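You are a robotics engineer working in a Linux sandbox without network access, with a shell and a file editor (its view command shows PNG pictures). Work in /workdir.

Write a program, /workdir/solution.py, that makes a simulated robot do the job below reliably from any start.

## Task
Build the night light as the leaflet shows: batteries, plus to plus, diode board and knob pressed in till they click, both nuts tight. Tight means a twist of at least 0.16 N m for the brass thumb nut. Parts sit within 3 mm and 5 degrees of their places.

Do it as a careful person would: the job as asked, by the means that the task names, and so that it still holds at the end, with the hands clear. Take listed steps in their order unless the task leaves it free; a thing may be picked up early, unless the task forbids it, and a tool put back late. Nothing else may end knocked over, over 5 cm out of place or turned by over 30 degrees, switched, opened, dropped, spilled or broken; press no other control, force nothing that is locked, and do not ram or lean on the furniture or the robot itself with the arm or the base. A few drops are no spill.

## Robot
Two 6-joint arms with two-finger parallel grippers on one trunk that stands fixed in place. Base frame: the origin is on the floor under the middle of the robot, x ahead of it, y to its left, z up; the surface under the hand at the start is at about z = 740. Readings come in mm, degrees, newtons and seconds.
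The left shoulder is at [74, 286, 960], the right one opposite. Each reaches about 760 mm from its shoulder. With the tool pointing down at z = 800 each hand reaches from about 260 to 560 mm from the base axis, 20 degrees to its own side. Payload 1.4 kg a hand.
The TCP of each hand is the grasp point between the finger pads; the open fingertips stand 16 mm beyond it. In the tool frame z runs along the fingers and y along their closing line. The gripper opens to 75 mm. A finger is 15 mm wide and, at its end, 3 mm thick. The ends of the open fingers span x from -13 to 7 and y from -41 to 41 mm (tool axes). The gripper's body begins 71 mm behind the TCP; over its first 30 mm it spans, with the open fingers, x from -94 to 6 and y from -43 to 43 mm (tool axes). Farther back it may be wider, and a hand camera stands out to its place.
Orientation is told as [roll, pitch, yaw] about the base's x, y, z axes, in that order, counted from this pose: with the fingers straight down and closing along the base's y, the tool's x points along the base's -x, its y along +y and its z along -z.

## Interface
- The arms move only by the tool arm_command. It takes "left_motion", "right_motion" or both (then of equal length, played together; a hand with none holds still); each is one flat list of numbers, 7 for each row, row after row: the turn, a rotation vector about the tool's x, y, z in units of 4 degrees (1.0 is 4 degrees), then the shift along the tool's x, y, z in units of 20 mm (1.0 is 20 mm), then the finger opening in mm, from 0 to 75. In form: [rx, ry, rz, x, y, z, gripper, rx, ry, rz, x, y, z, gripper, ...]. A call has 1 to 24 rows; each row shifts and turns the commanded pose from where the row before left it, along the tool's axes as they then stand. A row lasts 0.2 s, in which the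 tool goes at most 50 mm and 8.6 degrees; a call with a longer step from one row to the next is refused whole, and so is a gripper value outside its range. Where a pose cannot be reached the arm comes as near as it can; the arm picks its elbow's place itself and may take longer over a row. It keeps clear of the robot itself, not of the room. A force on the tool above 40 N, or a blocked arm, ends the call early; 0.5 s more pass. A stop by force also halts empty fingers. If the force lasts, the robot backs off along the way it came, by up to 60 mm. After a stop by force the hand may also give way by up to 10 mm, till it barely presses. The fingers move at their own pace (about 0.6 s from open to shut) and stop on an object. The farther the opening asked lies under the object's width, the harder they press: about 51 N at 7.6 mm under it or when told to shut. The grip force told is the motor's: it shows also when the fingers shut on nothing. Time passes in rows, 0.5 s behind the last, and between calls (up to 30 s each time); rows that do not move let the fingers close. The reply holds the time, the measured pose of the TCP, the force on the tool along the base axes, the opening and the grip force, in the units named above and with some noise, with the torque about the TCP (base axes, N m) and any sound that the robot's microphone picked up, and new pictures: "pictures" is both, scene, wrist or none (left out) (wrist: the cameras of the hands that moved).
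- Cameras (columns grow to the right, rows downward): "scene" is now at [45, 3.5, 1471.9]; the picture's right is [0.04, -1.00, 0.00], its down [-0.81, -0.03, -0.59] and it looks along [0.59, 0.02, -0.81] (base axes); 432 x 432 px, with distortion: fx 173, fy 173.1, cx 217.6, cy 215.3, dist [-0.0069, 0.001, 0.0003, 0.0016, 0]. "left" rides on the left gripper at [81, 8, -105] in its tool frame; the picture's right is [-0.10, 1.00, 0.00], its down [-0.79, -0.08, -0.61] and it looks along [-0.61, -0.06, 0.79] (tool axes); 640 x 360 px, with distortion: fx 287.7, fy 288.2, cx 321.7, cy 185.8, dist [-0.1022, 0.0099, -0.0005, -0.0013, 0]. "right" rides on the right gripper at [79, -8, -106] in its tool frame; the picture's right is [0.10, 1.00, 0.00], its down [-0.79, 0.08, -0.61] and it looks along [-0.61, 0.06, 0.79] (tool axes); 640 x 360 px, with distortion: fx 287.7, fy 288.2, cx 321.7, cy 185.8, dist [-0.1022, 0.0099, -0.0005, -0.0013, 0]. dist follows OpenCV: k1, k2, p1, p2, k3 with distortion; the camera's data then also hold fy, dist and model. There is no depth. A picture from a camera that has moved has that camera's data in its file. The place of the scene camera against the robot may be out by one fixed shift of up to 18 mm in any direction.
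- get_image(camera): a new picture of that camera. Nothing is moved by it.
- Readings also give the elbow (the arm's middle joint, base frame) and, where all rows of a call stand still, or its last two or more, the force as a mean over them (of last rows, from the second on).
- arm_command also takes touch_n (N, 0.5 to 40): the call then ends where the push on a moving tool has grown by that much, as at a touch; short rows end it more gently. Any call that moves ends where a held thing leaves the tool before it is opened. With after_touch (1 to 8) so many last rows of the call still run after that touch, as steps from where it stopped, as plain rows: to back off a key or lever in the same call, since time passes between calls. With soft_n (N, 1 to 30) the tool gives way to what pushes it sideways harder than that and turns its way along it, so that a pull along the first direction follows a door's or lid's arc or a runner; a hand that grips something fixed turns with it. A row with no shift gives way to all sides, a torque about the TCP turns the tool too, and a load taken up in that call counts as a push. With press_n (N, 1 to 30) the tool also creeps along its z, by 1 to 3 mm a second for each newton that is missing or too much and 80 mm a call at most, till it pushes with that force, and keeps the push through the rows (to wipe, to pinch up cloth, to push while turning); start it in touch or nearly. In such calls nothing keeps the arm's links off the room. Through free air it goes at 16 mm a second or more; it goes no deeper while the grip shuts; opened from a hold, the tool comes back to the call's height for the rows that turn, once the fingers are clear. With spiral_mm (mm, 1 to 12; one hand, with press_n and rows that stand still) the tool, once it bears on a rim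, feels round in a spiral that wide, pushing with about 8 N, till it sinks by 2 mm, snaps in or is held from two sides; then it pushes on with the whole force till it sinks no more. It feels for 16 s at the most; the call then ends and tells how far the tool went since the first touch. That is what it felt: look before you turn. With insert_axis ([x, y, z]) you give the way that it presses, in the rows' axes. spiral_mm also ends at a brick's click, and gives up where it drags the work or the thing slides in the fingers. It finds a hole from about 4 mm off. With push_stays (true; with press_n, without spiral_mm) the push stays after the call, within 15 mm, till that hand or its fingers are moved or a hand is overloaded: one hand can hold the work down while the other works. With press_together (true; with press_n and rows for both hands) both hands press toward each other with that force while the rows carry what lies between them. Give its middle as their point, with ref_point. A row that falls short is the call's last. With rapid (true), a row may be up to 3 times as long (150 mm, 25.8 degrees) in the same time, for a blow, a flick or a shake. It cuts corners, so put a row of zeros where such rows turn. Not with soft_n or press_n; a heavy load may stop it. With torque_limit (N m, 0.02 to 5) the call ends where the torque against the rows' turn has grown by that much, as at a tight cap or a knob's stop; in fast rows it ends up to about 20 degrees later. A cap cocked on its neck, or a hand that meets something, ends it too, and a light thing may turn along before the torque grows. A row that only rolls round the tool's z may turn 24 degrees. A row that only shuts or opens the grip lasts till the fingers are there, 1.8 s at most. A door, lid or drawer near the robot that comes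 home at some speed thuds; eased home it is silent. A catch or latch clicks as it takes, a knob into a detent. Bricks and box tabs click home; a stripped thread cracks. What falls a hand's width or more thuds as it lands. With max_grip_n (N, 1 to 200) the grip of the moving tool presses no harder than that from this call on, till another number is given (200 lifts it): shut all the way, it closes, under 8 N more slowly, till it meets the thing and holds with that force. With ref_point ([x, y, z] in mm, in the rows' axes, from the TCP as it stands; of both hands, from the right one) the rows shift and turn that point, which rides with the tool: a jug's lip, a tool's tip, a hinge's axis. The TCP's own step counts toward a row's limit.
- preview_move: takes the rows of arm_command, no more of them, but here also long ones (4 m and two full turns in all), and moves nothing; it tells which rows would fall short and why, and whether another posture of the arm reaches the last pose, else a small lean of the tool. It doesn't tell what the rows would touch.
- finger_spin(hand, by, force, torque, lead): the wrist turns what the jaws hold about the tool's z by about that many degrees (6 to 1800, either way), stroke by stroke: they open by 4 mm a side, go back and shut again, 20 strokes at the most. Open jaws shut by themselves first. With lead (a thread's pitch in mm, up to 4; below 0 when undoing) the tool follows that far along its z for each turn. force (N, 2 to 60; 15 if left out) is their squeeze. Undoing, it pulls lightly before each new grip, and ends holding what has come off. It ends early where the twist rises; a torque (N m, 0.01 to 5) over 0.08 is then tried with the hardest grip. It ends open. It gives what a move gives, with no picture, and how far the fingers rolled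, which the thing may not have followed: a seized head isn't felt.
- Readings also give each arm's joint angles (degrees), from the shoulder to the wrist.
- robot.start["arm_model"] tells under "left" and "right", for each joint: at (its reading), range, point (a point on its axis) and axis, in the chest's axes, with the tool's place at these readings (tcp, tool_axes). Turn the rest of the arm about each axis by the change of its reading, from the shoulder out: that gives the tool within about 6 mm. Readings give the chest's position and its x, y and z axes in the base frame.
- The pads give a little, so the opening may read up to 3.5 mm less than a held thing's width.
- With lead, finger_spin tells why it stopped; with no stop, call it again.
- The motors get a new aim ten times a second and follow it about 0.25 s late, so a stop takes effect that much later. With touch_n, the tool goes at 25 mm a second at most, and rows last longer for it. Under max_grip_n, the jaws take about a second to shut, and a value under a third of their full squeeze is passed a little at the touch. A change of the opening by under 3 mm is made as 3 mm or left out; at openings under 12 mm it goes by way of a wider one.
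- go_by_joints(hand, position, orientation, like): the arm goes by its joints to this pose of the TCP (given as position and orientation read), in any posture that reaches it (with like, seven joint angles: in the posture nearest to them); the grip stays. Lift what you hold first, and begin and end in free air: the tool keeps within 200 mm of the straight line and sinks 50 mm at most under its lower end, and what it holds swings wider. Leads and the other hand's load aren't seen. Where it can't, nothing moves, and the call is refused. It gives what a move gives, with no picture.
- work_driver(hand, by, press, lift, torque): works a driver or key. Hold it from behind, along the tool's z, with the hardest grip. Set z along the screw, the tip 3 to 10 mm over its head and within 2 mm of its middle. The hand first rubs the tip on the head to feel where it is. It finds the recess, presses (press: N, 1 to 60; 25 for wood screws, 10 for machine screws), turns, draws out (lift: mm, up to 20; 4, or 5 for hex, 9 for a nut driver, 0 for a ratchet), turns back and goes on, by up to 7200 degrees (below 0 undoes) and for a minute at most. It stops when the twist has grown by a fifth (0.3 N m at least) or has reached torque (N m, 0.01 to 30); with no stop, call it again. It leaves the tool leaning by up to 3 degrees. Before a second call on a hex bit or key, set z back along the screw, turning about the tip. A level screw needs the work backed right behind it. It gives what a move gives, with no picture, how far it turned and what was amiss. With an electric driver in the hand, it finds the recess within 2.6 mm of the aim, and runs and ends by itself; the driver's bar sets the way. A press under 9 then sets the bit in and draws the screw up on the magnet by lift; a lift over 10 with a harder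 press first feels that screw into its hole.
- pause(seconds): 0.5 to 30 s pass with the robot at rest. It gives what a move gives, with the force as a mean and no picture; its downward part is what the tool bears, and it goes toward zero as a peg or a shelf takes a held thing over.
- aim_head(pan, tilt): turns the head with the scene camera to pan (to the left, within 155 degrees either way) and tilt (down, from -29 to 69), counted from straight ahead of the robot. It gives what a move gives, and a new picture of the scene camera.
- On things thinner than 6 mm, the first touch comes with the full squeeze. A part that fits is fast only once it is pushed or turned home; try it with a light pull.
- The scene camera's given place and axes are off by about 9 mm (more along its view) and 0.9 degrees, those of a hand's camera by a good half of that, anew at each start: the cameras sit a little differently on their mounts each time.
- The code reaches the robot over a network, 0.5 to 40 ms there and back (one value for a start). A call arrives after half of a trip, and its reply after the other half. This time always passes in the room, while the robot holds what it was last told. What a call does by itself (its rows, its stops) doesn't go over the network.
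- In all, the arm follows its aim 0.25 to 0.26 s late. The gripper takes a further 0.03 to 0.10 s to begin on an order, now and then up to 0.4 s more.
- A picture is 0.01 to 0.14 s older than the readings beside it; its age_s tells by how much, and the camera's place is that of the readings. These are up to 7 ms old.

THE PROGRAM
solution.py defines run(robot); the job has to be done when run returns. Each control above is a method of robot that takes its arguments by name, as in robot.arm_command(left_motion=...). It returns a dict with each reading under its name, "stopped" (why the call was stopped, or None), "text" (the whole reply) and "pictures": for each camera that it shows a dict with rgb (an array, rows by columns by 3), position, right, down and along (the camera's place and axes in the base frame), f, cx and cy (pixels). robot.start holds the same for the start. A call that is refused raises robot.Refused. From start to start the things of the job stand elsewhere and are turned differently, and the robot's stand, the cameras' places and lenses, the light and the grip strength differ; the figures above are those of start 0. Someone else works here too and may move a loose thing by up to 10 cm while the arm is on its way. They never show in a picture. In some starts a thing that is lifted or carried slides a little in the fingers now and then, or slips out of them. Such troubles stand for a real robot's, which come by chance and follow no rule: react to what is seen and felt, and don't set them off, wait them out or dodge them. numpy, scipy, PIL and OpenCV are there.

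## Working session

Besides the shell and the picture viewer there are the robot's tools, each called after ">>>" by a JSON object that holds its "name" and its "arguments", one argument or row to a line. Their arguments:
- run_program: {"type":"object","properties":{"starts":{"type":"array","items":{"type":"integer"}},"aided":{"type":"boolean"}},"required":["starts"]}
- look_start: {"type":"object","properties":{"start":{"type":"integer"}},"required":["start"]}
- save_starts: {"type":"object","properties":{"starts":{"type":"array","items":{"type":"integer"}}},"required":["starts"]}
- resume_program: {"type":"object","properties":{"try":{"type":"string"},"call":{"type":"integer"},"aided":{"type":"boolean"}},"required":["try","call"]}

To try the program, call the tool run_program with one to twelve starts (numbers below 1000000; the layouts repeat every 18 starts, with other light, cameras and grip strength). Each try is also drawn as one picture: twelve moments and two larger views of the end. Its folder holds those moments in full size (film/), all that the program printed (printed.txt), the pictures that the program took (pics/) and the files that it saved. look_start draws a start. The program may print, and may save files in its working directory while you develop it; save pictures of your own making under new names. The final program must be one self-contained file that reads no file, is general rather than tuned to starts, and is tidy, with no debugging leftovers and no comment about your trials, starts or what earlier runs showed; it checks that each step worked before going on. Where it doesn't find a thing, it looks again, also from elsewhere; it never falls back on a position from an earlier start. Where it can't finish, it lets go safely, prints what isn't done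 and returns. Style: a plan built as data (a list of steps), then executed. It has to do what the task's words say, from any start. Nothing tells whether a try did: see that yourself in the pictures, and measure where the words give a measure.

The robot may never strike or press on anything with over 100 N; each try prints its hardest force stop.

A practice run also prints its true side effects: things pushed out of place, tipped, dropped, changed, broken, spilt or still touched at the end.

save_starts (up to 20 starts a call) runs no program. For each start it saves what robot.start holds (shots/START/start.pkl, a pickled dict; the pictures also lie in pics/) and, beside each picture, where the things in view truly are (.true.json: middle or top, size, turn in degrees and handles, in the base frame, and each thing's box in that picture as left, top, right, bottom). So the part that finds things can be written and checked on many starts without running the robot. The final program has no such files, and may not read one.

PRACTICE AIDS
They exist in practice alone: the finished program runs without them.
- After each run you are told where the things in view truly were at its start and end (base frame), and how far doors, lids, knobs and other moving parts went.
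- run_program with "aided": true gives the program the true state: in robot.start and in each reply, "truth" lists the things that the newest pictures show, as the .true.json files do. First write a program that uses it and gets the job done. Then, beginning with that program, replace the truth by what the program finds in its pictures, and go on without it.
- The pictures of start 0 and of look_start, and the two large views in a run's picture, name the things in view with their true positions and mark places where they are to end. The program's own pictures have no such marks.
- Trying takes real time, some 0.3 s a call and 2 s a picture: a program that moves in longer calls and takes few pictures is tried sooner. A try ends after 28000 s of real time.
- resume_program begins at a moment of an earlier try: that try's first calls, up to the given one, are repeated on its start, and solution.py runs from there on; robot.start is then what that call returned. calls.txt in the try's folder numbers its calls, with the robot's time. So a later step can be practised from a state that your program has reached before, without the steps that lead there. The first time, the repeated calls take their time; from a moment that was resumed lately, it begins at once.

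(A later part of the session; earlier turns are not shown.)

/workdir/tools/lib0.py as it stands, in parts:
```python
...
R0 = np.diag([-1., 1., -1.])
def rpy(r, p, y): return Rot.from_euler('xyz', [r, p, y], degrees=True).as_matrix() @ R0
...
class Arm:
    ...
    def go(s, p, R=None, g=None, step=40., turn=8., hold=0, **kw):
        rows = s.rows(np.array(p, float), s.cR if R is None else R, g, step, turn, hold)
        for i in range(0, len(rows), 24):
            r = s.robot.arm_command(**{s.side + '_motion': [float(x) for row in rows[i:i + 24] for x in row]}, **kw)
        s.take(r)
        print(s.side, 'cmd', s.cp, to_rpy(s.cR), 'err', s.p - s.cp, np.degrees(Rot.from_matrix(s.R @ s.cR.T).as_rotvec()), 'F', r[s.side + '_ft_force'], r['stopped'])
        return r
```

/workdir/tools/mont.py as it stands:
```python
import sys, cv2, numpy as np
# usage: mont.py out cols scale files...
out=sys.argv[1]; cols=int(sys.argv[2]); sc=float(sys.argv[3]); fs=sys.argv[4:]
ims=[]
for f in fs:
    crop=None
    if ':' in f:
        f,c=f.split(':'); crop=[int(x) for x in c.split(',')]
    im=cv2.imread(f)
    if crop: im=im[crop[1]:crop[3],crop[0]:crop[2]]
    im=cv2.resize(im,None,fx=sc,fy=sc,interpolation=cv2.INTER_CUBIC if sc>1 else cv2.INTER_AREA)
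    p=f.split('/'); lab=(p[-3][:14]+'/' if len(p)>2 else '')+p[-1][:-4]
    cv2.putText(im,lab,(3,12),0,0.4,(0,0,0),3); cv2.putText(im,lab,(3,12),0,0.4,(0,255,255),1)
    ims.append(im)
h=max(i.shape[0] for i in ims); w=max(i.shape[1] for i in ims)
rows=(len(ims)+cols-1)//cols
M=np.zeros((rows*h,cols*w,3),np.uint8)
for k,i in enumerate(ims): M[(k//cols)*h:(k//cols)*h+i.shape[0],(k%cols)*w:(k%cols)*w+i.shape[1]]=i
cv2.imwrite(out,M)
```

>>> {"name": "run_program", "arguments": {
  "starts": [2],
  "aided": true
}}

```text
start 2: the program ran to its end; ended at 21 s after 28 calls; force stops 0; side effects: none; picture: runs/003_start2/film.png
truly, at the start (base frame, mm): night light base middle [347.0, 91.0, 769.0], turned -137.0 degrees; walnut frame middle [213.0, 494.0, 755.0], turned -83.0 degrees; white acrylic frame middle [435.0, 442.0, 758.0], turned -72.0 degrees; slotted top plate middle [327.0, 400.0, 761.0], turned -89.0 degrees; orange acrylic pane middle [373.0, -179.0, 775.0], turned -90.0 degrees; green acrylic pane middle [448.0, -307.0, 793.0], turned -90.0 degrees; blue acrylic pane middle [448.0, -179.0, 810.0], turned -90.0 degrees; diode board middle [218.0, -297.0, 750.0], turned -7.0 degrees; dimmer knob middle [218.0, -151.0, 751.0], turned -57.0 degrees; blue battery middle [244.0, -203.0, 753.0], turned 160.0 degrees; blue battery middle [273.0, -70.0, 747.0], turned 2.0 degrees; brass thumb nut middle [514.0, -279.0, 747.0], turned 73.0 degrees; brass thumb nut middle [331.0, -281.0, 753.0], turned -62.0 degrees; pane parts board middle [353.0, -245.0, 750.0], turned -90.0 degrees; frame parts board middle [327.0, 400.0, 748.0], turned -89.0 degrees; night light leaflet middle [659.0, 34.0, 873.0], turned -92.0 degrees
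truly, at the end (base frame, mm): night light base middle [347.0, 91.0, 769.0], turned -137.0 degrees; walnut frame middle [213.0, 494.0, 755.0], turned -83.0 degrees; white acrylic frame middle [435.0, 442.0, 758.0], turned -72.0 degrees; slotted top plate middle [327.0, 400.0, 761.0], turned -89.0 degrees; orange acrylic pane middle [373.0, -179.0, 775.0], turned -90.0 degrees; green acrylic pane middle [448.0, -307.0, 793.0], turned -90.0 degrees; blue acrylic pane middle [448.0, -179.0, 810.0], turned -90.0 degrees; diode board middle [218.0, -297.0, 750.0], turned -7.0 degrees; dimmer knob middle [218.0, -151.0, 751.0], turned -57.0 degrees; blue battery middle [244.0, -203.0, 753.0], turned 160.0 degrees; blue battery middle [273.0, -70.0, 747.0], turned 2.0 degrees; brass thumb nut middle [331.0, -281.0, 753.0], turned -62.0 degrees; frame parts board middle [327.0, 400.0, 748.0], turned -89.0 degrees; night light leaflet middle [659.0, 34.0, 873.0], turned -92.0 degrees; pane parts board middle [353.0, -245.0, 750.0], turned -90.0 degrees
ght_joint angles: [-34.8, 5.0, 0.0, 95.6, 79.6, 90.0, -34.2]
right_elbow: [94.8, -324.0, 1223.0]
left joints allow a turn about the tool's z of: [120.0, -130.0]
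chest position: [-0.1, 0.1, 960.1]
chest axes: [[1.0, 0.0, 0.0], [0.0, 1.0, 0.0], [0.0, 0.0, 1.0]]
head pan, tilt: [14.6, 58.2]
dict_keys(['stopped', 'text', 'time_s', 'left_position', 'left_orientation', 'left_ft_force', 'left_torque', 'left_opening', 'left_grip_force', 'left_joint angles', 'left_elbow', 'right_position', 'right_orientation', 'right_ft_force', 'right_torque', 'right_opening', 'right_grip_force', 'right_joint angles', 'right_elbow', "left joints allow a turn about the tool's z of", 'chest position', 'chest axes', 'head pan, tilt', 'truth', 'pictures'])
right cmd [ 330. -300. 1000.] [0. 0. 0.] err [-2.6  0.5 -2.7] [ 0.5 -0.2  1.6] F [-2.9, -0.3, -2.0] None
right cmd [530. -70. 960.] [  0. -45.  15.] err [-14.9  -5.   -5.6] [-0.1  3.3  0.8] F [-2.4, -2.1, -1.7] None
0.8694334030151367
right cmd [530.  30. 960.] [  0. -45.  15.] err [ 0.2  2.6 11.9] [ 1.8 -1.2  2.1] F [-4.0, -3.3, -2.6] None
0.5244390964508057
right cmd [530. 130. 960.] [  0. -45.  15.] err [  0.5 -18.9  16.9] [ 2.2 -1.6  1.4] F [-0.5, -0.2, 0.1] None
0.5638816356658936
right cmd [530. -70. 880.] [  0. -45.  15.] err [-11.3 -30.9 -22. ] [-2.4  3.4 -2.1] F [2.7, 2.2, -0.8] None
0.8680069446563721
right cmd [530.  30. 880.] [  0. -45.  15.] err [ -2.  -18.6   8.5] [ 1.5 -1.1  2. ] F [-4.0, -2.7, -0.9] None
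0.5300168991088867
right cmd [530. 130. 880.] [  0. -45.  15.] err [  2.3 -13.3  13.6] [ 2.5 -1.6  1.9] F [-4.7, -4.9, -0.8] None
0.6068534851074219
right cmd [530. -70. 820.] [  0. -45.  15.] err [ -8.6 -30.  -20.4] [-2.3  3.2 -2.1] F [3.6, 1.4, -1.6] None
0.6562454700469971
right cmd [530.  30. 820.] [  0. -45.  15.] err [ -0.1 -18.4  10.7] [ 1.7 -1.4  2. ] F [-2.7, -1.8, 0.5] None
0.6915278434753418
right cmd [530. 130. 820.] [  0. -45.  15.] err [  2.8 -13.9  14.6] [ 2.5 -1.7  1.9] F [-3.3, -3.2, 1.1] None
0.5567469596862793
taken dict_keys(['stopped', 'text', 'taken', 'truth', 'pictures'])
right cmd [450.   0. 950.] [  0. -45.  15.] err [  4.5 -13.4   1.3] [ 0.8 -1.8 -0.9] F [1.8, 2.4, 1.5] None
right cmd [347.  91. 900.] [ 0.  0. 40.] err [ 13.3 -24.3   6.3] [ 2.6 -5.  -2.6] F [-2.6, -4.5, -0.8] None
right cmd [387. 121. 860.] [ 0.  0. 40.] err [-25.6 -52.1  53.3] [ 3.3 -5.3 -2.3] F [0.2, -0.4, 0.4] None
right cmd [387. 121. 860.] [ 0. 25. 40.] err [-26.9 -53.4  50.7] [ 18.6 -24.3  -2. ] F [0.2, -0.5, 1.3] None
```

```bash
cd /workdir; ls runs/003_start2 runs/003_start2/*/; cat runs/003_start2/printed.txt | cut -c1-600 | head -30; cat runs/003_start2/calls.txt | cut -c1-200; python3 tools/mont.py view/a.png 3 1 runs/003_start2/pics/*right.png
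```

```text
runs/003_start2:
calls.txt
film
film.png
pics
printed.txt
solution.py

runs/003_start2/film/:
00_0s.png
01_0s.png
02_3s.png
03_3s.png
04_10s.png
05_10s.png
06_15s.png
07_15s.png
08_20s.png
09_20s.png
10_21s.png
11_21s.png

runs/003_start2/pics/:
000_left.json
000_left.png
000_right.json
000_right.png
000_scene.json
000_scene.png
003_scene.json
003_scene.png
005_right.json
005_right.png
007_right.json
007_right.png
009_right.json
009_right.png
012_right.json
012_right.png
014_right.json
014_right.png
016_right.json
016_right.png
018_right.json
018_right.png
021_right.json
021_right.png
023_right.json
023_right.png
026_right.json
026_right.png
029_right.json
029_right.png
031_right.json
031_right.png
[{'name': 'night light base', 'centre': [347.0, 91.0, 769.0], 'size': [250.0, 90.0, 59.0], 'yaw': -137.0, 'tilt': 0, 'foot_top_z': [740.0, 799.0]}, {'name': 'walnut frame', 'centre': [213.0, 494.0, 755.0], 'size': [234.0, 58.0, 10.0], 'yaw': -83.0, 'tilt': 14, 'foot_top_z': [740.0, 771.0]}, {'name': 'white acrylic frame', 'centre': [435.0, 442.0, 758.0], 'size': [234.0, 58.0, 10.0], 'yaw': -72.0, 'tilt': 3, 'foot_top_z': [746.0, 770.0]}, {'name': 'slotted top plate', 'centre': [327.0, 400.0, 761.0], 'size': [234.0, 58.0, 10.0], 'yaw': -89.0, 'tilt': 0, 'foot_top_z': [756.0, 766.0]}, {'name': '
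left cmd [ 330.  330. 1000.] [0. 0. 0.] err [-9.9 -3.  -1.6] [-0.1  1.7  1.9] F [-3.8, -0.4, -1.9] None
time_s: 1.9
left_position: [320.1, 327.0, 998.4]
left_orientation: [-0.1, 1.7, 1.9]
left_ft_force: [-3.8, -0.4, -1.9]
left_torque: [-0.04, 0.06, 0.03]
left_opening: 74.9
left_grip_force: 0.1
left_joint angles: [-5.4, 8.9, 0.0, 91.2, 81.6, 90.0, -3.5]
left_elbow: [119.8, 306.0, 1221.1]
right_position: [257.5, -467.6, 996.8]
right_orientation: [0.1, 0.2, -0.6]
right_ft_force: [0.0, -0.3, 0.1]
right_torque: [0.01, -0.01, -0.01]
right_opening: 74.9
right_grip_force: 0.0
right_joint angles: [-34.8, 5.0, 0.0, 95.6, 79.6, 90.0, -34.2]
right_elbow: [94.8, -324.0, 1223.0]
left joints allow a turn about the tool's z of: [120.0, -130.0]
chest position: [-0.1, 0.1, 960.1]
chest axes: [[1.0, 0.0, 0.0], [0.0, 1.0, 0.0], [0.0, 0.0, 1.0]]
head pan, tilt: [14.6, 58.2]
dict_keys(['stopped', 'text', 'time_s', 'left_position', 'left_orientation', 'left_ft_force', 'left_torque', 'left_opening', 'left_grip_force', 'left_joint angles', 'left_elbow', 'right_position', 'right_orientation', 'right_ft_force', 'right_torque', 'right_opening', 'right_grip_force', 'right_joint angles', 'right_elbow', "left joints allow a turn about the tool's z of", 'chest position', 'chest axes', 'head pan, tilt', 'truth', 'pictures'])
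right cmd [ 330. -300. 1000.] [0. 0. 0.] err [-2.6  0.5 -2.7] [ 0.5 -0.2  1.6] F [-2.9, -0.3, -2.0] None
right cmd [530. -70. 960.] [  0. -45.  15.] err [-14.9  -5.   -5.6] [-0.1  3.3  0.8] F [-2.4, -2.1, -1.7] None
0.8694334030151367
right cmd [530.  30. 960.] [  0. -45.  15.] err [ 0.2  2.6 11.9] [ 1.8 -1.2  2.1] F [-4.0, -3.3, -2.6] None
0.5244390964508057
right cmd [530. 130. 960.] [  0. -45.  15.] err [  0.5 -18.9  16.9] [ 2.2 -1.6  1.4] F [-0.5, -0.2, 0.1] None
1 1.9 s arm_command
2 3.5 s arm_command
3 3.5 s get_image
4 5.6 s arm_command
5 5.6 s get_image
6 6.7 s arm_command
7 6.7 s get_image
8 7.9 s arm_command
9 7.9 s get_image
10 9.7 s arm_command
11 9.7 s get_image
12 10.8 s arm_command
13 10.8 s get_image
14 12.0 s arm_command
15 12.0 s get_image
16 13.7 s arm_command
17 13.7 s get_image
18 14.8 s arm_command
19 14.8 s get_image
20 15.9 s arm_command
21 15.9 s get_image
22 17.6 s arm_command
23 19.6 s arm_command
24 19.6 s get_image
25 20.3 s arm_command
26 20.3 s get_image
27 21.0 s arm_command
28 21.0 s get_image
```

View /workdir/view/a.png

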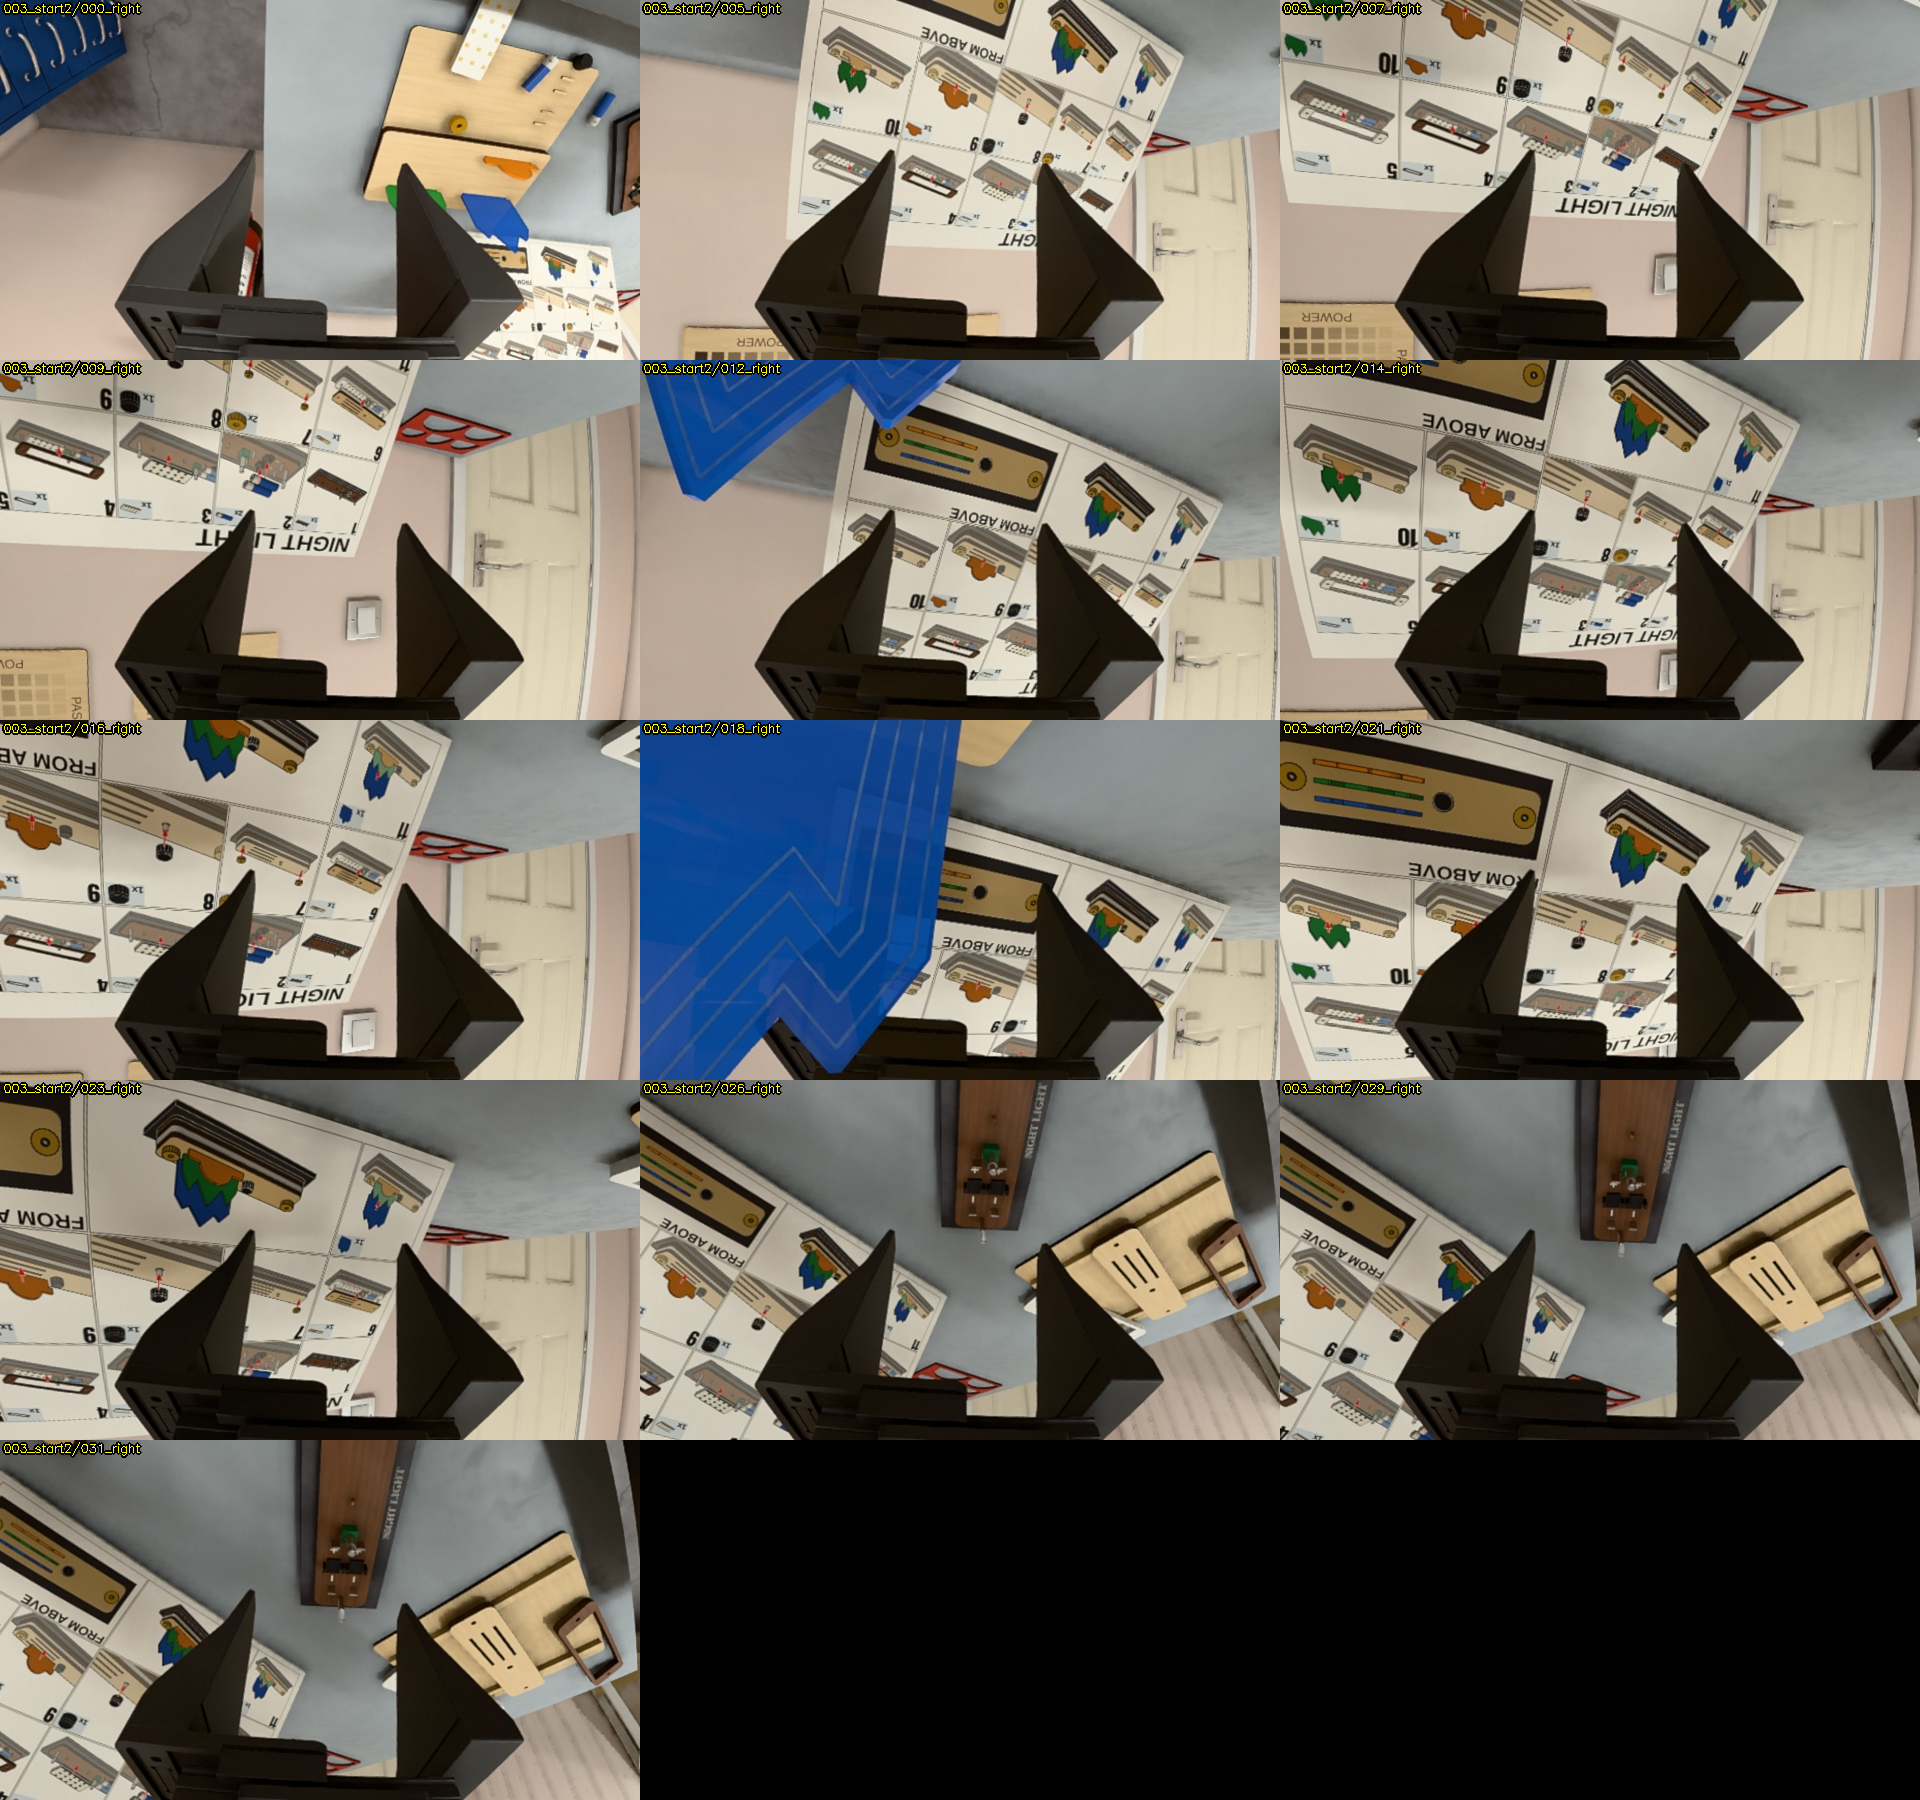

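View /workdir/runs/003_start2/film.png

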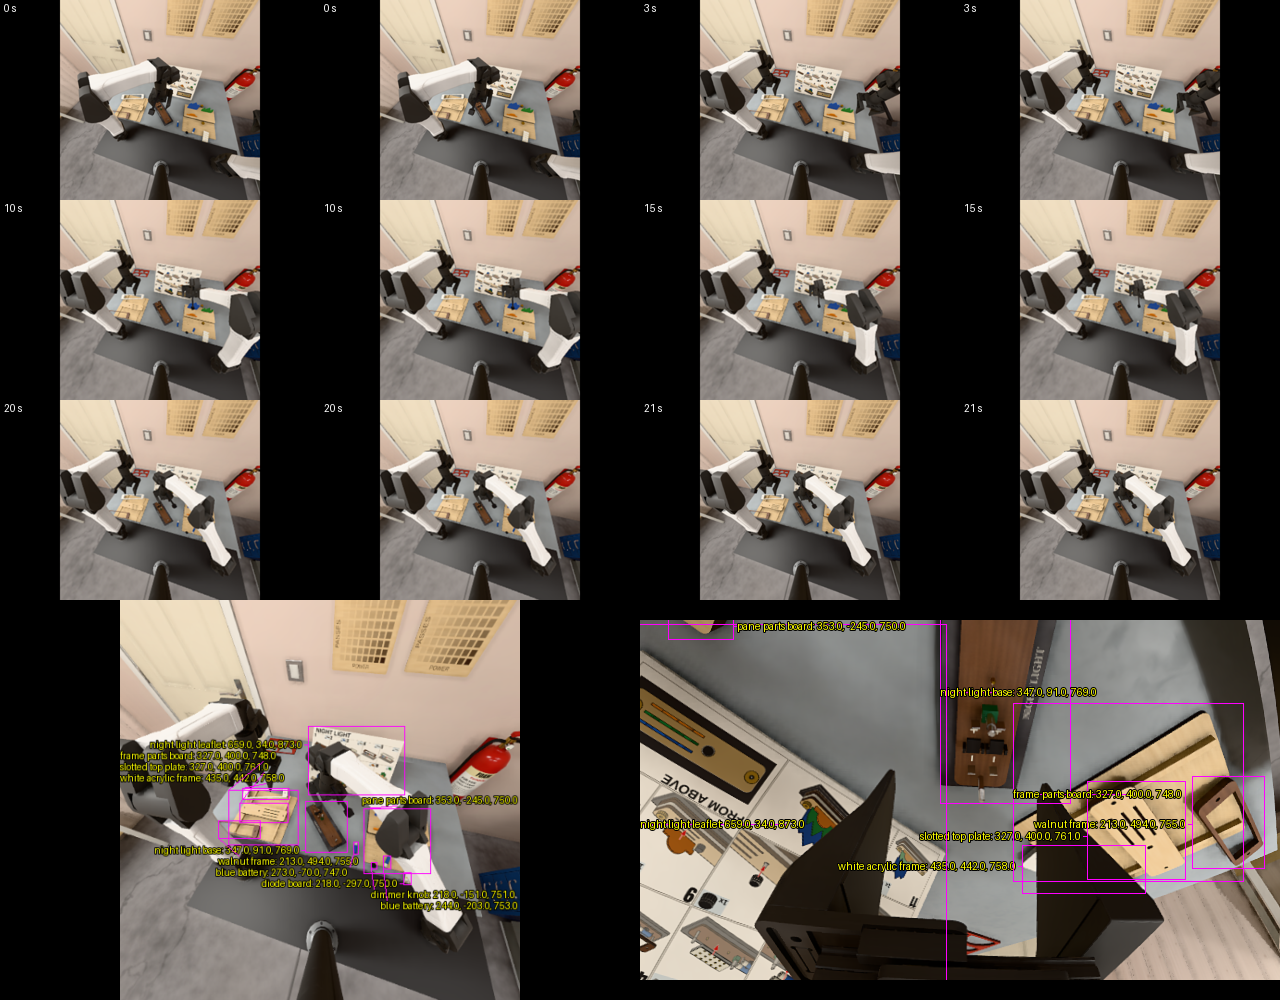

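```bash
cd /workdir; python3 - <<'EOF'
import cv2, numpy as np
P='runs/003_start2/pics/'
def c(f,b,s):
    im=cv2.imread(P+f)[b[1]:b[3],b[0]:b[2]]
    return cv2.resize(im[::-1,::-1],None,fx=s,fy=s,interpolation=cv2.INTER_CUBIC)
a=c('009_right.png',(0,0,420,190),3); b=c('023_right.png',(0,0,460,290),2.7); 
M=np.zeros((a.shape[0]+b.shape[0],1260,3),np.uint8); M[:a.shape[0],:a.shape[1]]=a; M[a.shape[0]:,:b.shape[1]]=b
cv2.imwrite('view/a.png',M)
EOF
```

```text
(no output)
```

View /workdir/view/a.png

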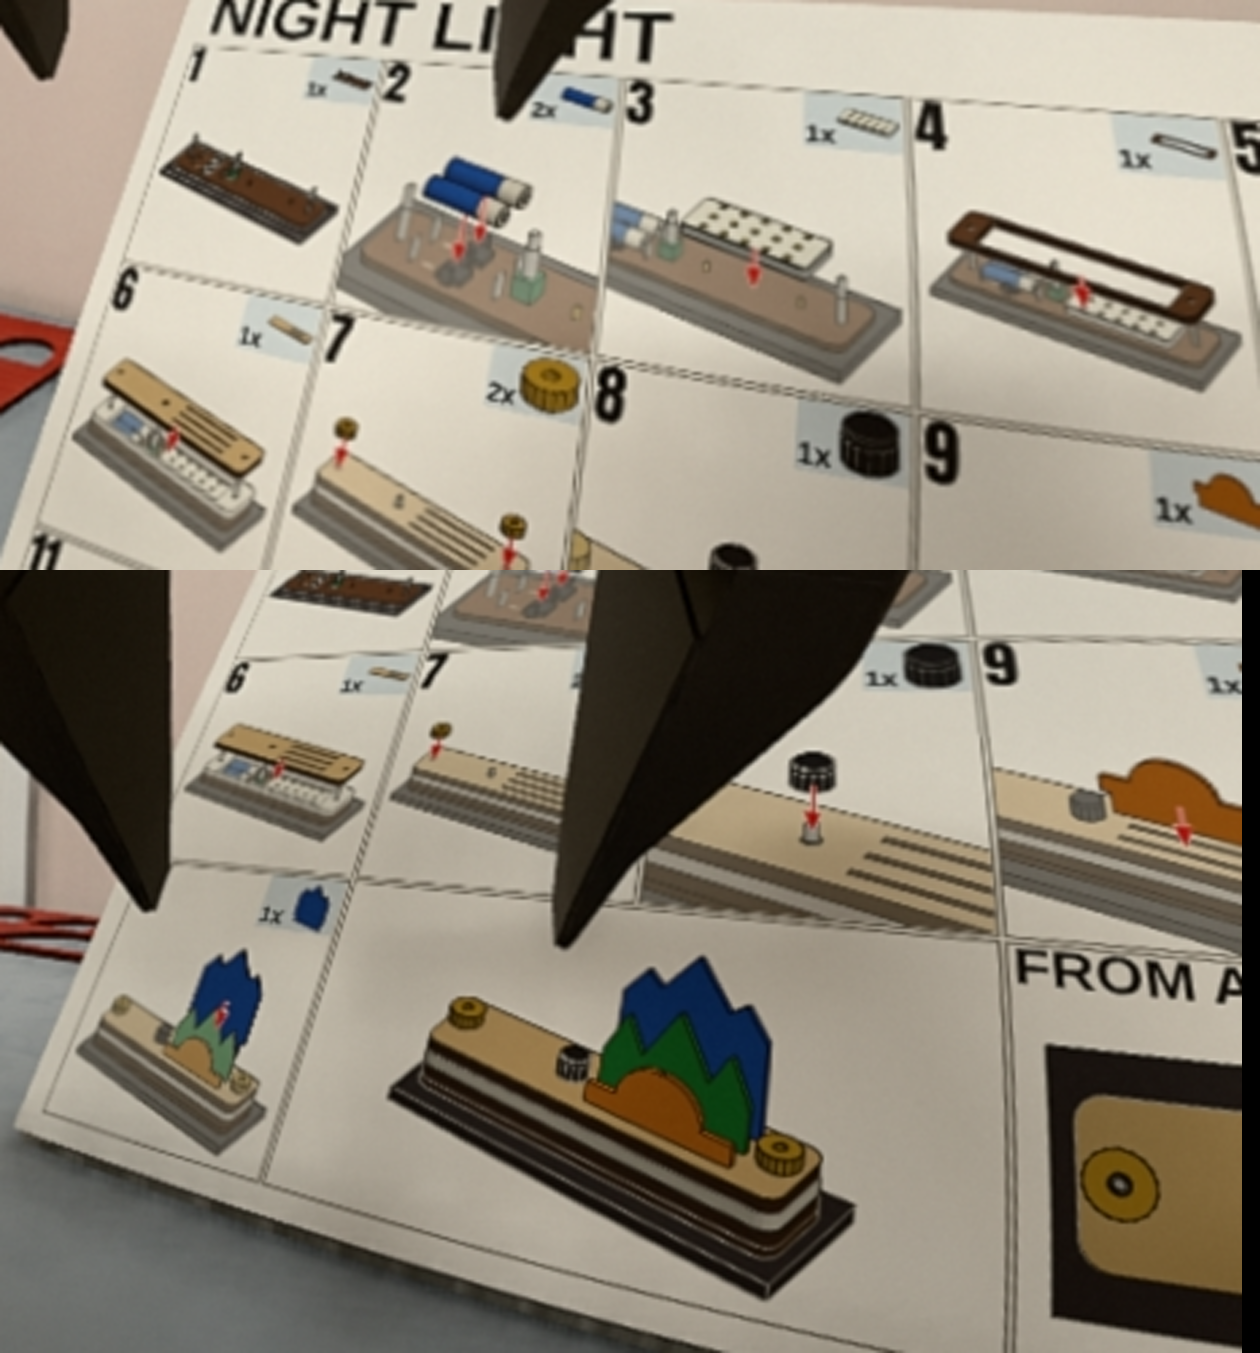

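```bash
cd /workdir
python3 - <<'EOF'
import pickle, numpy as np
from scipy.spatial.transform import Rotation as Rot
np.set_printoptions(precision=3, suppress=True, linewidth=200)
for s in range(0,18,3):
  d=pickle.load(open(f'shots/{s}/start.pkl','rb'))
  for side in ('left','right'):
    m=d['arm_model'][side]
    idx=[0,1,3,4,5,6]
    P=np.array(m['point'])[idx]; A=np.array(m['axis'])[idx]; q=np.array(m['at'])[idx]
    tcp=np.array(m['tcp']); Rt=np.array(m['tool_axes']).T
    q0=np.array([0,0,90,90,90,0.])
    for i in range(5,-1,-1):
        R=Rot.from_rotvec(A[i]/np.linalg.norm(A[i])*np.radians(q0[i]-q[i])).as_matrix()
        P[i+1:]=(P[i+1:]-P[i])@R.T+P[i]; A[i+1:]=A[i+1:]@R.T; tcp=R@(tcp-P[i])+P[i]; Rt=R@Rt
    print(s,side,d['chest position'],P.round(1).tolist(),tcp)
    if s==0: print(A.round(3).tolist(),Rt.round(3).tolist())
  for c in ('left','right'):
    p=d['pictures'][c]; R=Rot.from_euler('xyz',d[c+'_orientation'],degrees=True).as_matrix()@np.diag([-1,1,-1.])
    print('   ',c,R.T@(p['position']-d[c+'_position']),R.T@p['right'],R.T@p['along'],p['f'],p['fy'],p['cx'],p['cy'],p['dist'])
  p=d['pictures']['scene']; print('    scene',p['position'],p['f'],p['rgb'].shape)
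EOF
```

```text
0 left [-0.1, -0.0, 959.9] [[60.0, 300.0, -40.9], [80.0, 300.0, 0.0], [80.0, 300.0, 263.9], [325.0, 299.9, 323.9], [364.6, 299.9, 250.0], [325.0, 300.0, 214.7]] [280.98  299.976  83.708]
[[0.0, 0.0, -1.0], [0.0, 1.0, 0.0], [0.0, 1.0, -0.0], [0.0, 1.0, -0.0], [1.0, -0.0, -0.0], [0.0, 0.0, 1.0]] [[-1.0, 0.0, -0.0], [0.0, 1.0, -0.0], [0.0, -0.0, -1.0]]
0 right [-0.1, -0.0, 959.9] [[60.0, -300.0, -40.9], [80.0, -300.0, -0.0], [80.0, -300.0, 264.0], [325.0, -300.0, 324.1], [364.5, -300.1, 250.0], [324.9, -300.0, 214.8]] [ 280.957 -300.047   83.766]
[[0.0, 0.0, 1.0], [0.0, 1.0, 0.0], [0.0, 1.0, -0.0], [0.0, 1.0, -0.0], [-1.0, 0.0, -0.0], [0.0, -0.0, -1.0]] [[-1.0, 0.0, 0.0], [0.0, 1.0, -0.0], [-0.0, -0.0, -1.0]]
    left [  81.148    8.308 -105.685] [-0.099  0.995  0.002] [-0.609 -0.062  0.791] 287.7 288.2 321.7 185.8 [-0.102  0.01  -0.001 -0.001  0.   ]
    right [  78.98    -7.289 -106.426] [0.096 0.995 0.001] [-0.61   0.058  0.791] 287.7 288.2 321.7 185.8 [-0.102  0.01  -0.001 -0.001  0.   ]
    scene [  45.     3.5 1471.9] 173.0 (432, 432, 3)
3 left [-0.1, 0.0, 959.9] [[60.0, 300.0, -40.9], [80.0, 300.0, -0.0], [80.0, 299.9, 264.0], [325.0, 300.0, 324.0], [364.5, 299.9, 250.0], [325.0, 299.9, 214.7]] [281.046 300.008  83.691]
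3 right [-0.1, 0.0, 959.9] [[60.0, -300.0, -40.9], [80.0, -299.9, -0.0], [80.0, -300.0, 264.0], [325.0, -300.0, 324.0], [364.5, -300.0, 250.0], [325.0, -300.0, 214.7]] [ 281.018 -300.024   83.637]
    left [  79.553    7.39  -106.84 ] [-0.097  0.995 -0.   ] [-0.609 -0.06   0.791] 287.7 288.2 321.7 185.8 [-0.102  0.01  -0.001 -0.001  0.   ]
    right [  80.05    -7.551 -106.458] [0.098 0.995 0.001] [-0.609  0.059  0.791] 287.7 288.2 321.7 185.8 [-0.102  0.01  -0.001 -0.001  0.   ]
    scene [  41.1   -1.8 1467.7] 203.8 (432, 432, 3)
6 left [0.1, -0.0, 960.1] [[60.0, 300.0, -40.9], [80.0, 300.0, 0.0], [80.0, 299.9, 264.0], [324.9, 300.0, 324.1], [364.5, 299.9, 250.0], [325.0, 300.0, 214.8]] [280.917 299.975  83.704]
6 right [0.1, -0.0, 960.1] [[60.0, -300.0, -40.9], [79.9, -300.0, 0.0], [80.0, -300.0, 264.0], [325.1, -300.0, 324.0], [364.6, -300.0, 250.0], [325.0, -300.0, 214.7]] [ 281.042 -300.017   83.722]
    left [  79.48     7.794 -106.737] [-0.099  0.995 -0.001] [-0.61  -0.059  0.791] 287.7 288.2 321.7 185.8 [-0.102  0.01  -0.001 -0.001  0.   ]
    right [  79.343   -6.968 -106.861] [ 0.097  0.995 -0.001] [-0.608  0.06   0.792] 287.7 288.2 321.7 185.8 [-0.102  0.01  -0.001 -0.001  0.   ]
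    scene [  43.8   -1.8 1470.5] 207.1 (432, 432, 3)
9 left [0.1, 0.1, 960.0] [[60.0, 300.0, -40.9], [80.0, 300.0, 0.0], [80.0, 299.9, 264.0], [325.0, 299.9, 323.9], [364.5, 300.0, 249.9], [325.0, 299.9, 214.6]] [281.049 299.97   83.71 ]
9 right [0.1, 0.1, 960.0] [[60.0, -300.0, -40.9], [80.0, -300.0, 0.0], [80.0, -299.9, 264.0], [325.0, -299.9, 324.0], [364.5, -300.0, 250.0], [325.0, -300.0, 214.7]] [ 280.981 -300.041   83.679]
    left [  79.828    7.153 -106.926] [-0.097  0.995 -0.001] [-0.609 -0.058  0.791] 287.7 288.2 321.7 185.8 [-0.102  0.01  -0.001 -0.001  0.   ]
    right [  80.128   -7.58  -106.41 ] [ 0.098  0.995 -0.001] [-0.608  0.061  0.792] 287.7 288.2 321.7 185.8 [-0.102  0.01  -0.001 -0.001  0.   ]
    scene [  36.4   -1.3 1463.3] 180.9 (432, 432, 3)
12 left [0.0, -0.0, 959.9] [[60.0, 300.0, -40.9], [80.0, 300.0, -0.0], [80.0, 300.0, 264.0], [325.0, 299.9, 324.0], [364.5, 300.0, 250.0], [325.0, 300.0, 214.7]] [281.038 300.054  83.77 ]
12 right [0.0, -0.0, 959.9] [[60.0, -300.0, -40.9], [80.0, -299.9, 0.0], [80.0, -300.0, 264.0], [325.1, -300.0, 323.9], [364.5, -300.0, 249.9], [325.0, -300.0, 214.7]] [ 281.071 -300.04    83.656]
    left [  79.366    7.201 -106.908] [-0.098  0.995 -0.   ] [-0.609 -0.059  0.791] 287.7 288.2 321.7 185.8 [-0.102  0.01  -0.001 -0.001  0.   ]
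    right [  79.962   -7.442 -106.409] [0.097 0.995 0.   ] [-0.61   0.059  0.79 ] 287.7 288.2 321.7 185.8 [-0.102  0.01  -0.001 -0.001  0.   ]
    scene [  26.9   16.8 1456.9] 174.7 (432, 432, 3)
15 left [0.0, 0.0, 959.9] [[60.0, 300.0, -40.9], [80.0, 300.0, 0.0], [80.0, 300.0, 264.0], [325.0, 300.0, 324.0], [364.5, 300.0, 249.9], [325.0, 299.9, 214.7]] [280.993 299.981  83.681]
15 right [0.0, 0.0, 959.9] [[60.0, -300.0, -40.9], [80.0, -300.0, 0.0], [80.0, -299.9, 264.1], [325.0, -300.0, 324.0], [364.5, -300.0, 250.1], [325.0, -299.9, 214.8]] [ 280.998 -299.97    83.726]
    left [  79.006    7.766 -107.135] [-0.098  0.995 -0.001] [-0.609 -0.059  0.791] 287.7 288.2 321.7 185.8 [-0.102  0.01  -0.001 -0.001  0.   ]
    right [  82.376   -8.758 -104.148] [ 0.098  0.995 -0.   ] [-0.61  0.06  0.79] 287.7 288.2 321.7 185.8 [-0.102  0.01  -0.001 -0.001  0.   ]
    scene [  36.1    1.8 1463. ] 174.0 (432, 432, 3)
```

```bash
cd /workdir; cat >> tools/lib0.py <<'EOF'
def Rx(a): return Rot.from_euler('x', a, degrees=True).as_matrix()
def Ry(a): return Rot.from_euler('y', a, degrees=True).as_matrix()
def Rz(a): return Rot.from_euler('z', a, degrees=True).as_matrix()
SG = {'left': 1, 'right': -1}
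def fk(side, q):
    s = SG[side]; A = Rz(-s * q[0])
    p = np.array([20., 0, 0]) + Ry(q[1]) @ [0, 0, 264.] + Ry(q[1] + q[2] - 90) @ [245., 0, 60.]
    B = Ry(q[1] + q[2] + q[3] - 180); p = p + B @ [0, 0, -74.]
    R = A @ B @ Rx(s * (q[4] - 90)) @ Rz(s * q[5]) @ R0
    return np.array([60., 300. * s, 960.]) + A @ p + R @ [44., 0, 166.3], R
def ik(side, p, R):
    s = SG[side]; w = np.array(p, float) - R @ [44., 0, 166.3] - [60., 300. * s, 960.]
    phi = np.degrees(np.arctan2(w[1], w[0])); A = Rz(phi)
    psi, a, b = Rot.from_matrix(A.T @ R @ R0).as_euler('YXZ', degrees=True)
    v = A.T @ w - Ry(psi) @ [0, 0, -74.] - [20., 0, 0]
    d = np.hypot(v[0], v[2]); l1, l2 = 264., np.hypot(245, 60)
    c = (d * d - l1 * l1 - l2 * l2) / (2 * l1 * l2)
    if abs(c) > 1: return None
    e = np.arccos(c); q2 = np.degrees(np.arctan2(v[0], v[2]) - np.arctan2(l2 * np.sin(e), l1 + l2 * np.cos(e)))
    q3 = np.degrees(e) + np.degrees(np.arctan2(60, 245))
    return np.array([-s * phi, q2, q3, psi + 180 - q2 - q3, 90 + s * a, s * b])
def jq(r, side): return np.array(r[side + '_joint angles'])[[0, 1, 3, 4, 5, 6]]
def slim(r): return {k: v for k, v in r.items() if k not in ('pictures', 'text', 'arm_model')}
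EOF
cat tools/lib0.py > solution.py; cat >> solution.py <<'EOF'
def run(robot):
    L, R = Arm(robot, 'left'), Arm(robot, 'right')
    log = []
    r = robot.go_by_joints(hand='left', position=[330, 330, 1000], orientation=[0, 0, 0]); print(r['text'])
    p0 = np.array([400., -220, 920]); 
    r = robot.go_by_joints(hand='right', position=list(p0), orientation=[0, 0, 0]); print(r['text'])
    R.cp, R.cR = p0, rpy(0, 0, 0)
    q0 = ik('right', p0, R.cR); print(q0, jq(r, 'right') - q0)
    for i in range(3):
        r = robot.pause(seconds=2); print(jq(r, 'right') - q0, r['right_position'])
    for j in range(6):
        st = 0.4 if j < 3 else 0.8
        for k in list(range(1, 9)) + list(range(7, -9, -1)) + list(range(-7, 1)):
            q = q0.copy(); q[j] += st * k
            r = R.go(*fk('right', q))
            im = robot.get_image(camera='right')['pictures']['right']
            log.append((j, q, slim(r), im))
    pickle.dump(log, open('log.pkl', 'wb'))
EOF
```

```text
(no output)
```

>>> {"name": "run_program", "arguments": {
  "starts": [2]
}}

```text
start 2: the program ran to its end; ended at 149 s after 389 calls; force stops 0; side effects: none; picture: runs/004_start2/film.png
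truly, at the start (base frame, mm): night light base middle [347.0, 91.0, 769.0], turned -137.0 degrees; walnut frame middle [213.0, 494.0, 755.0], turned -83.0 degrees; white acrylic frame middle [435.0, 442.0, 758.0], turned -72.0 degrees; slotted top plate middle [327.0, 400.0, 761.0], turned -89.0 degrees; orange acrylic pane middle [373.0, -179.0, 775.0], turned -90.0 degrees; green acrylic pane middle [448.0, -307.0, 793.0], turned -90.0 degrees; blue acrylic pane middle [448.0, -179.0, 810.0], turned -90.0 degrees; diode board middle [218.0, -297.0, 750.0], turned -7.0 degrees; dimmer knob middle [218.0, -151.0, 751.0], turned -57.0 degrees; blue battery middle [244.0, -203.0, 753.0], turned 160.0 degrees; blue battery middle [273.0, -70.0, 747.0], turned 2.0 degrees; brass thumb nut middle [514.0, -279.0, 747.0], turned 73.0 degrees; brass thumb nut middle [331.0, -281.0, 753.0], turned -62.0 degrees; pane parts board middle [353.0, -245.0, 750.0], turned -90.0 degrees; frame parts board middle [327.0, 400.0, 748.0], turned -89.0 degrees; night light leaflet middle [659.0, 34.0, 873.0], turned -92.0 degrees
truly, at the end (base frame, mm): night light base middle [347.0, 91.0, 769.0], turned -137.0 degrees; walnut frame middle [213.0, 494.0, 755.0], turned -83.0 degrees; white acrylic frame middle [435.0, 442.0, 758.0], turned -72.0 degrees; slotted top plate middle [327.0, 400.0, 761.0], turned -89.0 degrees; orange acrylic pane middle [373.0, -179.0, 775.0], turned -90.0 degrees; green acrylic pane middle [448.0, -307.0, 793.0], turned -90.0 degrees; blue acrylic pane middle [448.0, -179.0, 810.0], turned -90.0 degrees; diode board middle [218.0, -297.0, 750.0], turned -7.0 degrees; dimmer knob middle [218.0, -151.0, 751.0], turned -57.0 degrees; blue battery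 middle [244.0, -203.0, 753.0], turned 160.0 degrees; blue battery middle [273.0, -70.0, 747.0], turned 2.0 degrees; brass thumb nut middle [514.0, -279.0, 747.0], turned 73.0 degrees; brass thumb nut middle [331.0, -281.0, 753.0], turned -62.0 degrees; pane parts board middle [353.0, -245.0, 750.0], turned -90.0 degrees; frame parts board middle [327.0, 400.0, 748.0], turned -89.0 degrees; night light leaflet middle [659.0, 34.0, 873.0], turned -92.0 degrees
.9 3.4 4.1] [ 1.3 -1.   0. ] F [-1.3, -0.5, -0.2] None
right cmd [ 400.2 -216.3  920. ] [ 0.   0.  -4.8] err [3.8 3.9 4. ] [ 1.3 -1.  -0.7] F [-1.8, -1.0, 0.0] None
right cmd [ 400.1 -216.9  920. ] [ 0.  0. -4.] err [3.9 3.8 4. ] [ 1.2 -1.  -0.8] F [0.1, 0.1, 0.8] None
right cmd [ 400.1 -217.5  920. ] [ 0.   0.  -3.2] err [3.9 4.  3.9] [ 1.2 -1.  -0.8] F [-1.0, -0.1, -0.3] None
right cmd [ 400.  -218.2  920. ] [ 0.   0.  -2.4] err [3.9 4.2 4.1] [ 1.3 -1.  -0.9] F [-1.8, -0.9, -0.5] None
right cmd [ 400.  -218.8  920. ] [ 0.   0.  -1.6] err [3.8 3.8 4. ] [ 1.3 -0.9 -0.8] F [-1.5, 0.1, 0.4] None
right cmd [ 400.  -219.4  920. ] [ 0.   0.  -0.8] err [3.7 4.3 4. ] [ 1.3 -1.  -0.9] F [-0.7, -0.6, 0.7] None
right cmd [ 400. -220.  920.] [ 0.  0. -0.] err [3.6 4.5 4. ] [ 1.2 -0.9 -1. ] F [-1.9, -0.2, 0.2] None
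right cmd [ 400.  -220.6  920. ] [0.  0.  0.8] err [3.8 4.2 3.9] [ 1.2 -1.  -1.1] F [0.9, 0.2, 0.6] None
right cmd [ 400.  -221.2  920. ] [0.  0.  1.6] err [3.8 4.1 4. ] [ 1.2 -1.  -1.1] F [-1.8, 0.1, 0.9] None
right cmd [ 400.  -221.8  920. ] [0.  0.  2.4] err [3.8 4.4 4. ] [ 1.2 -1.  -1. ] F [-1.7, 0.0, 0.3] None
right cmd [ 400.1 -222.5  920. ] [0.  0.  3.2] err [3.7 4.3 3.7] [ 1.3 -1.  -1. ] F [0.0, 0.2, 0.5] None
right cmd [ 400.1 -223.1  920. ] [0. 0. 4.] err [3.7 4.  3.8] [ 1.3 -0.9 -1. ] F [-0.4, 0.2, 0.3] None
right cmd [ 400.2 -223.7  920. ] [0.  0.  4.8] err [3.8 3.9 3.6] [ 1.3 -1.  -1. ] F [1.0, 0.3, 0.9] None
right cmd [ 400.2 -224.3  920. ] [0.  0.  5.6] err [3.7 4.  3.6] [ 1.2 -0.9 -1. ] F [0.0, 0.3, -0.4] None
right cmd [ 400.3 -224.9  920. ] [0.  0.  6.4] err [3.5 4.  3.3] [ 1.2 -1.  -1.1] F [2.5, 0.7, 0.1] None
right cmd [ 400.2 -224.3  920. ] [0.  0.  5.6] err [3.5 3.4 3.3] [ 1.2 -1.  -0.2] F [-0.4, -0.1, 0.0] None
right cmd [ 400.2 -223.7  920. ] [0.  0.  4.8] err [3.4 3.1 3.2] [ 1.2 -1.   0.6] F [0.6, -1.0, 0.4] None
right cmd [ 400.1 -223.1  920. ] [0. 0. 4.] err [3.4 2.7 3.2] [ 1.2 -0.9  0.9] F [-0.9, -0.6, 0.4] None
right cmd [ 400.1 -222.5  920. ] [0.  0.  3.2] err [3.4 2.9 3.6] [ 1.2 -0.9  0.8] F [-1.5, -0.1, 0.0] None
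right cmd [ 400.  -221.8  920. ] [0.  0.  2.4] err [3.7 2.6 3.6] [ 1.1 -0.9  0.7] F [-0.2, -0.1, 1.2] None
right cmd [ 400.  -221.2  920. ] [0.  0.  1.6] err [3.6 2.5 3.5] [ 1.1 -1.   1. ] F [0.5, -0.4, 1.0] None
right cmd [ 400.  -220.6  920. ] [0.  0.  0.8] err [3.3 3.2 3.2] [ 1.2 -1.   0.8] F [0.9, 0.3, 0.6] None
right cmd [ 400. -220.  920.] [ 0.  0. -0.] err [3.2 3.  3.2] [ 1.2 -1.   0.7] F [1.1, 0.4, 0.0] None
```

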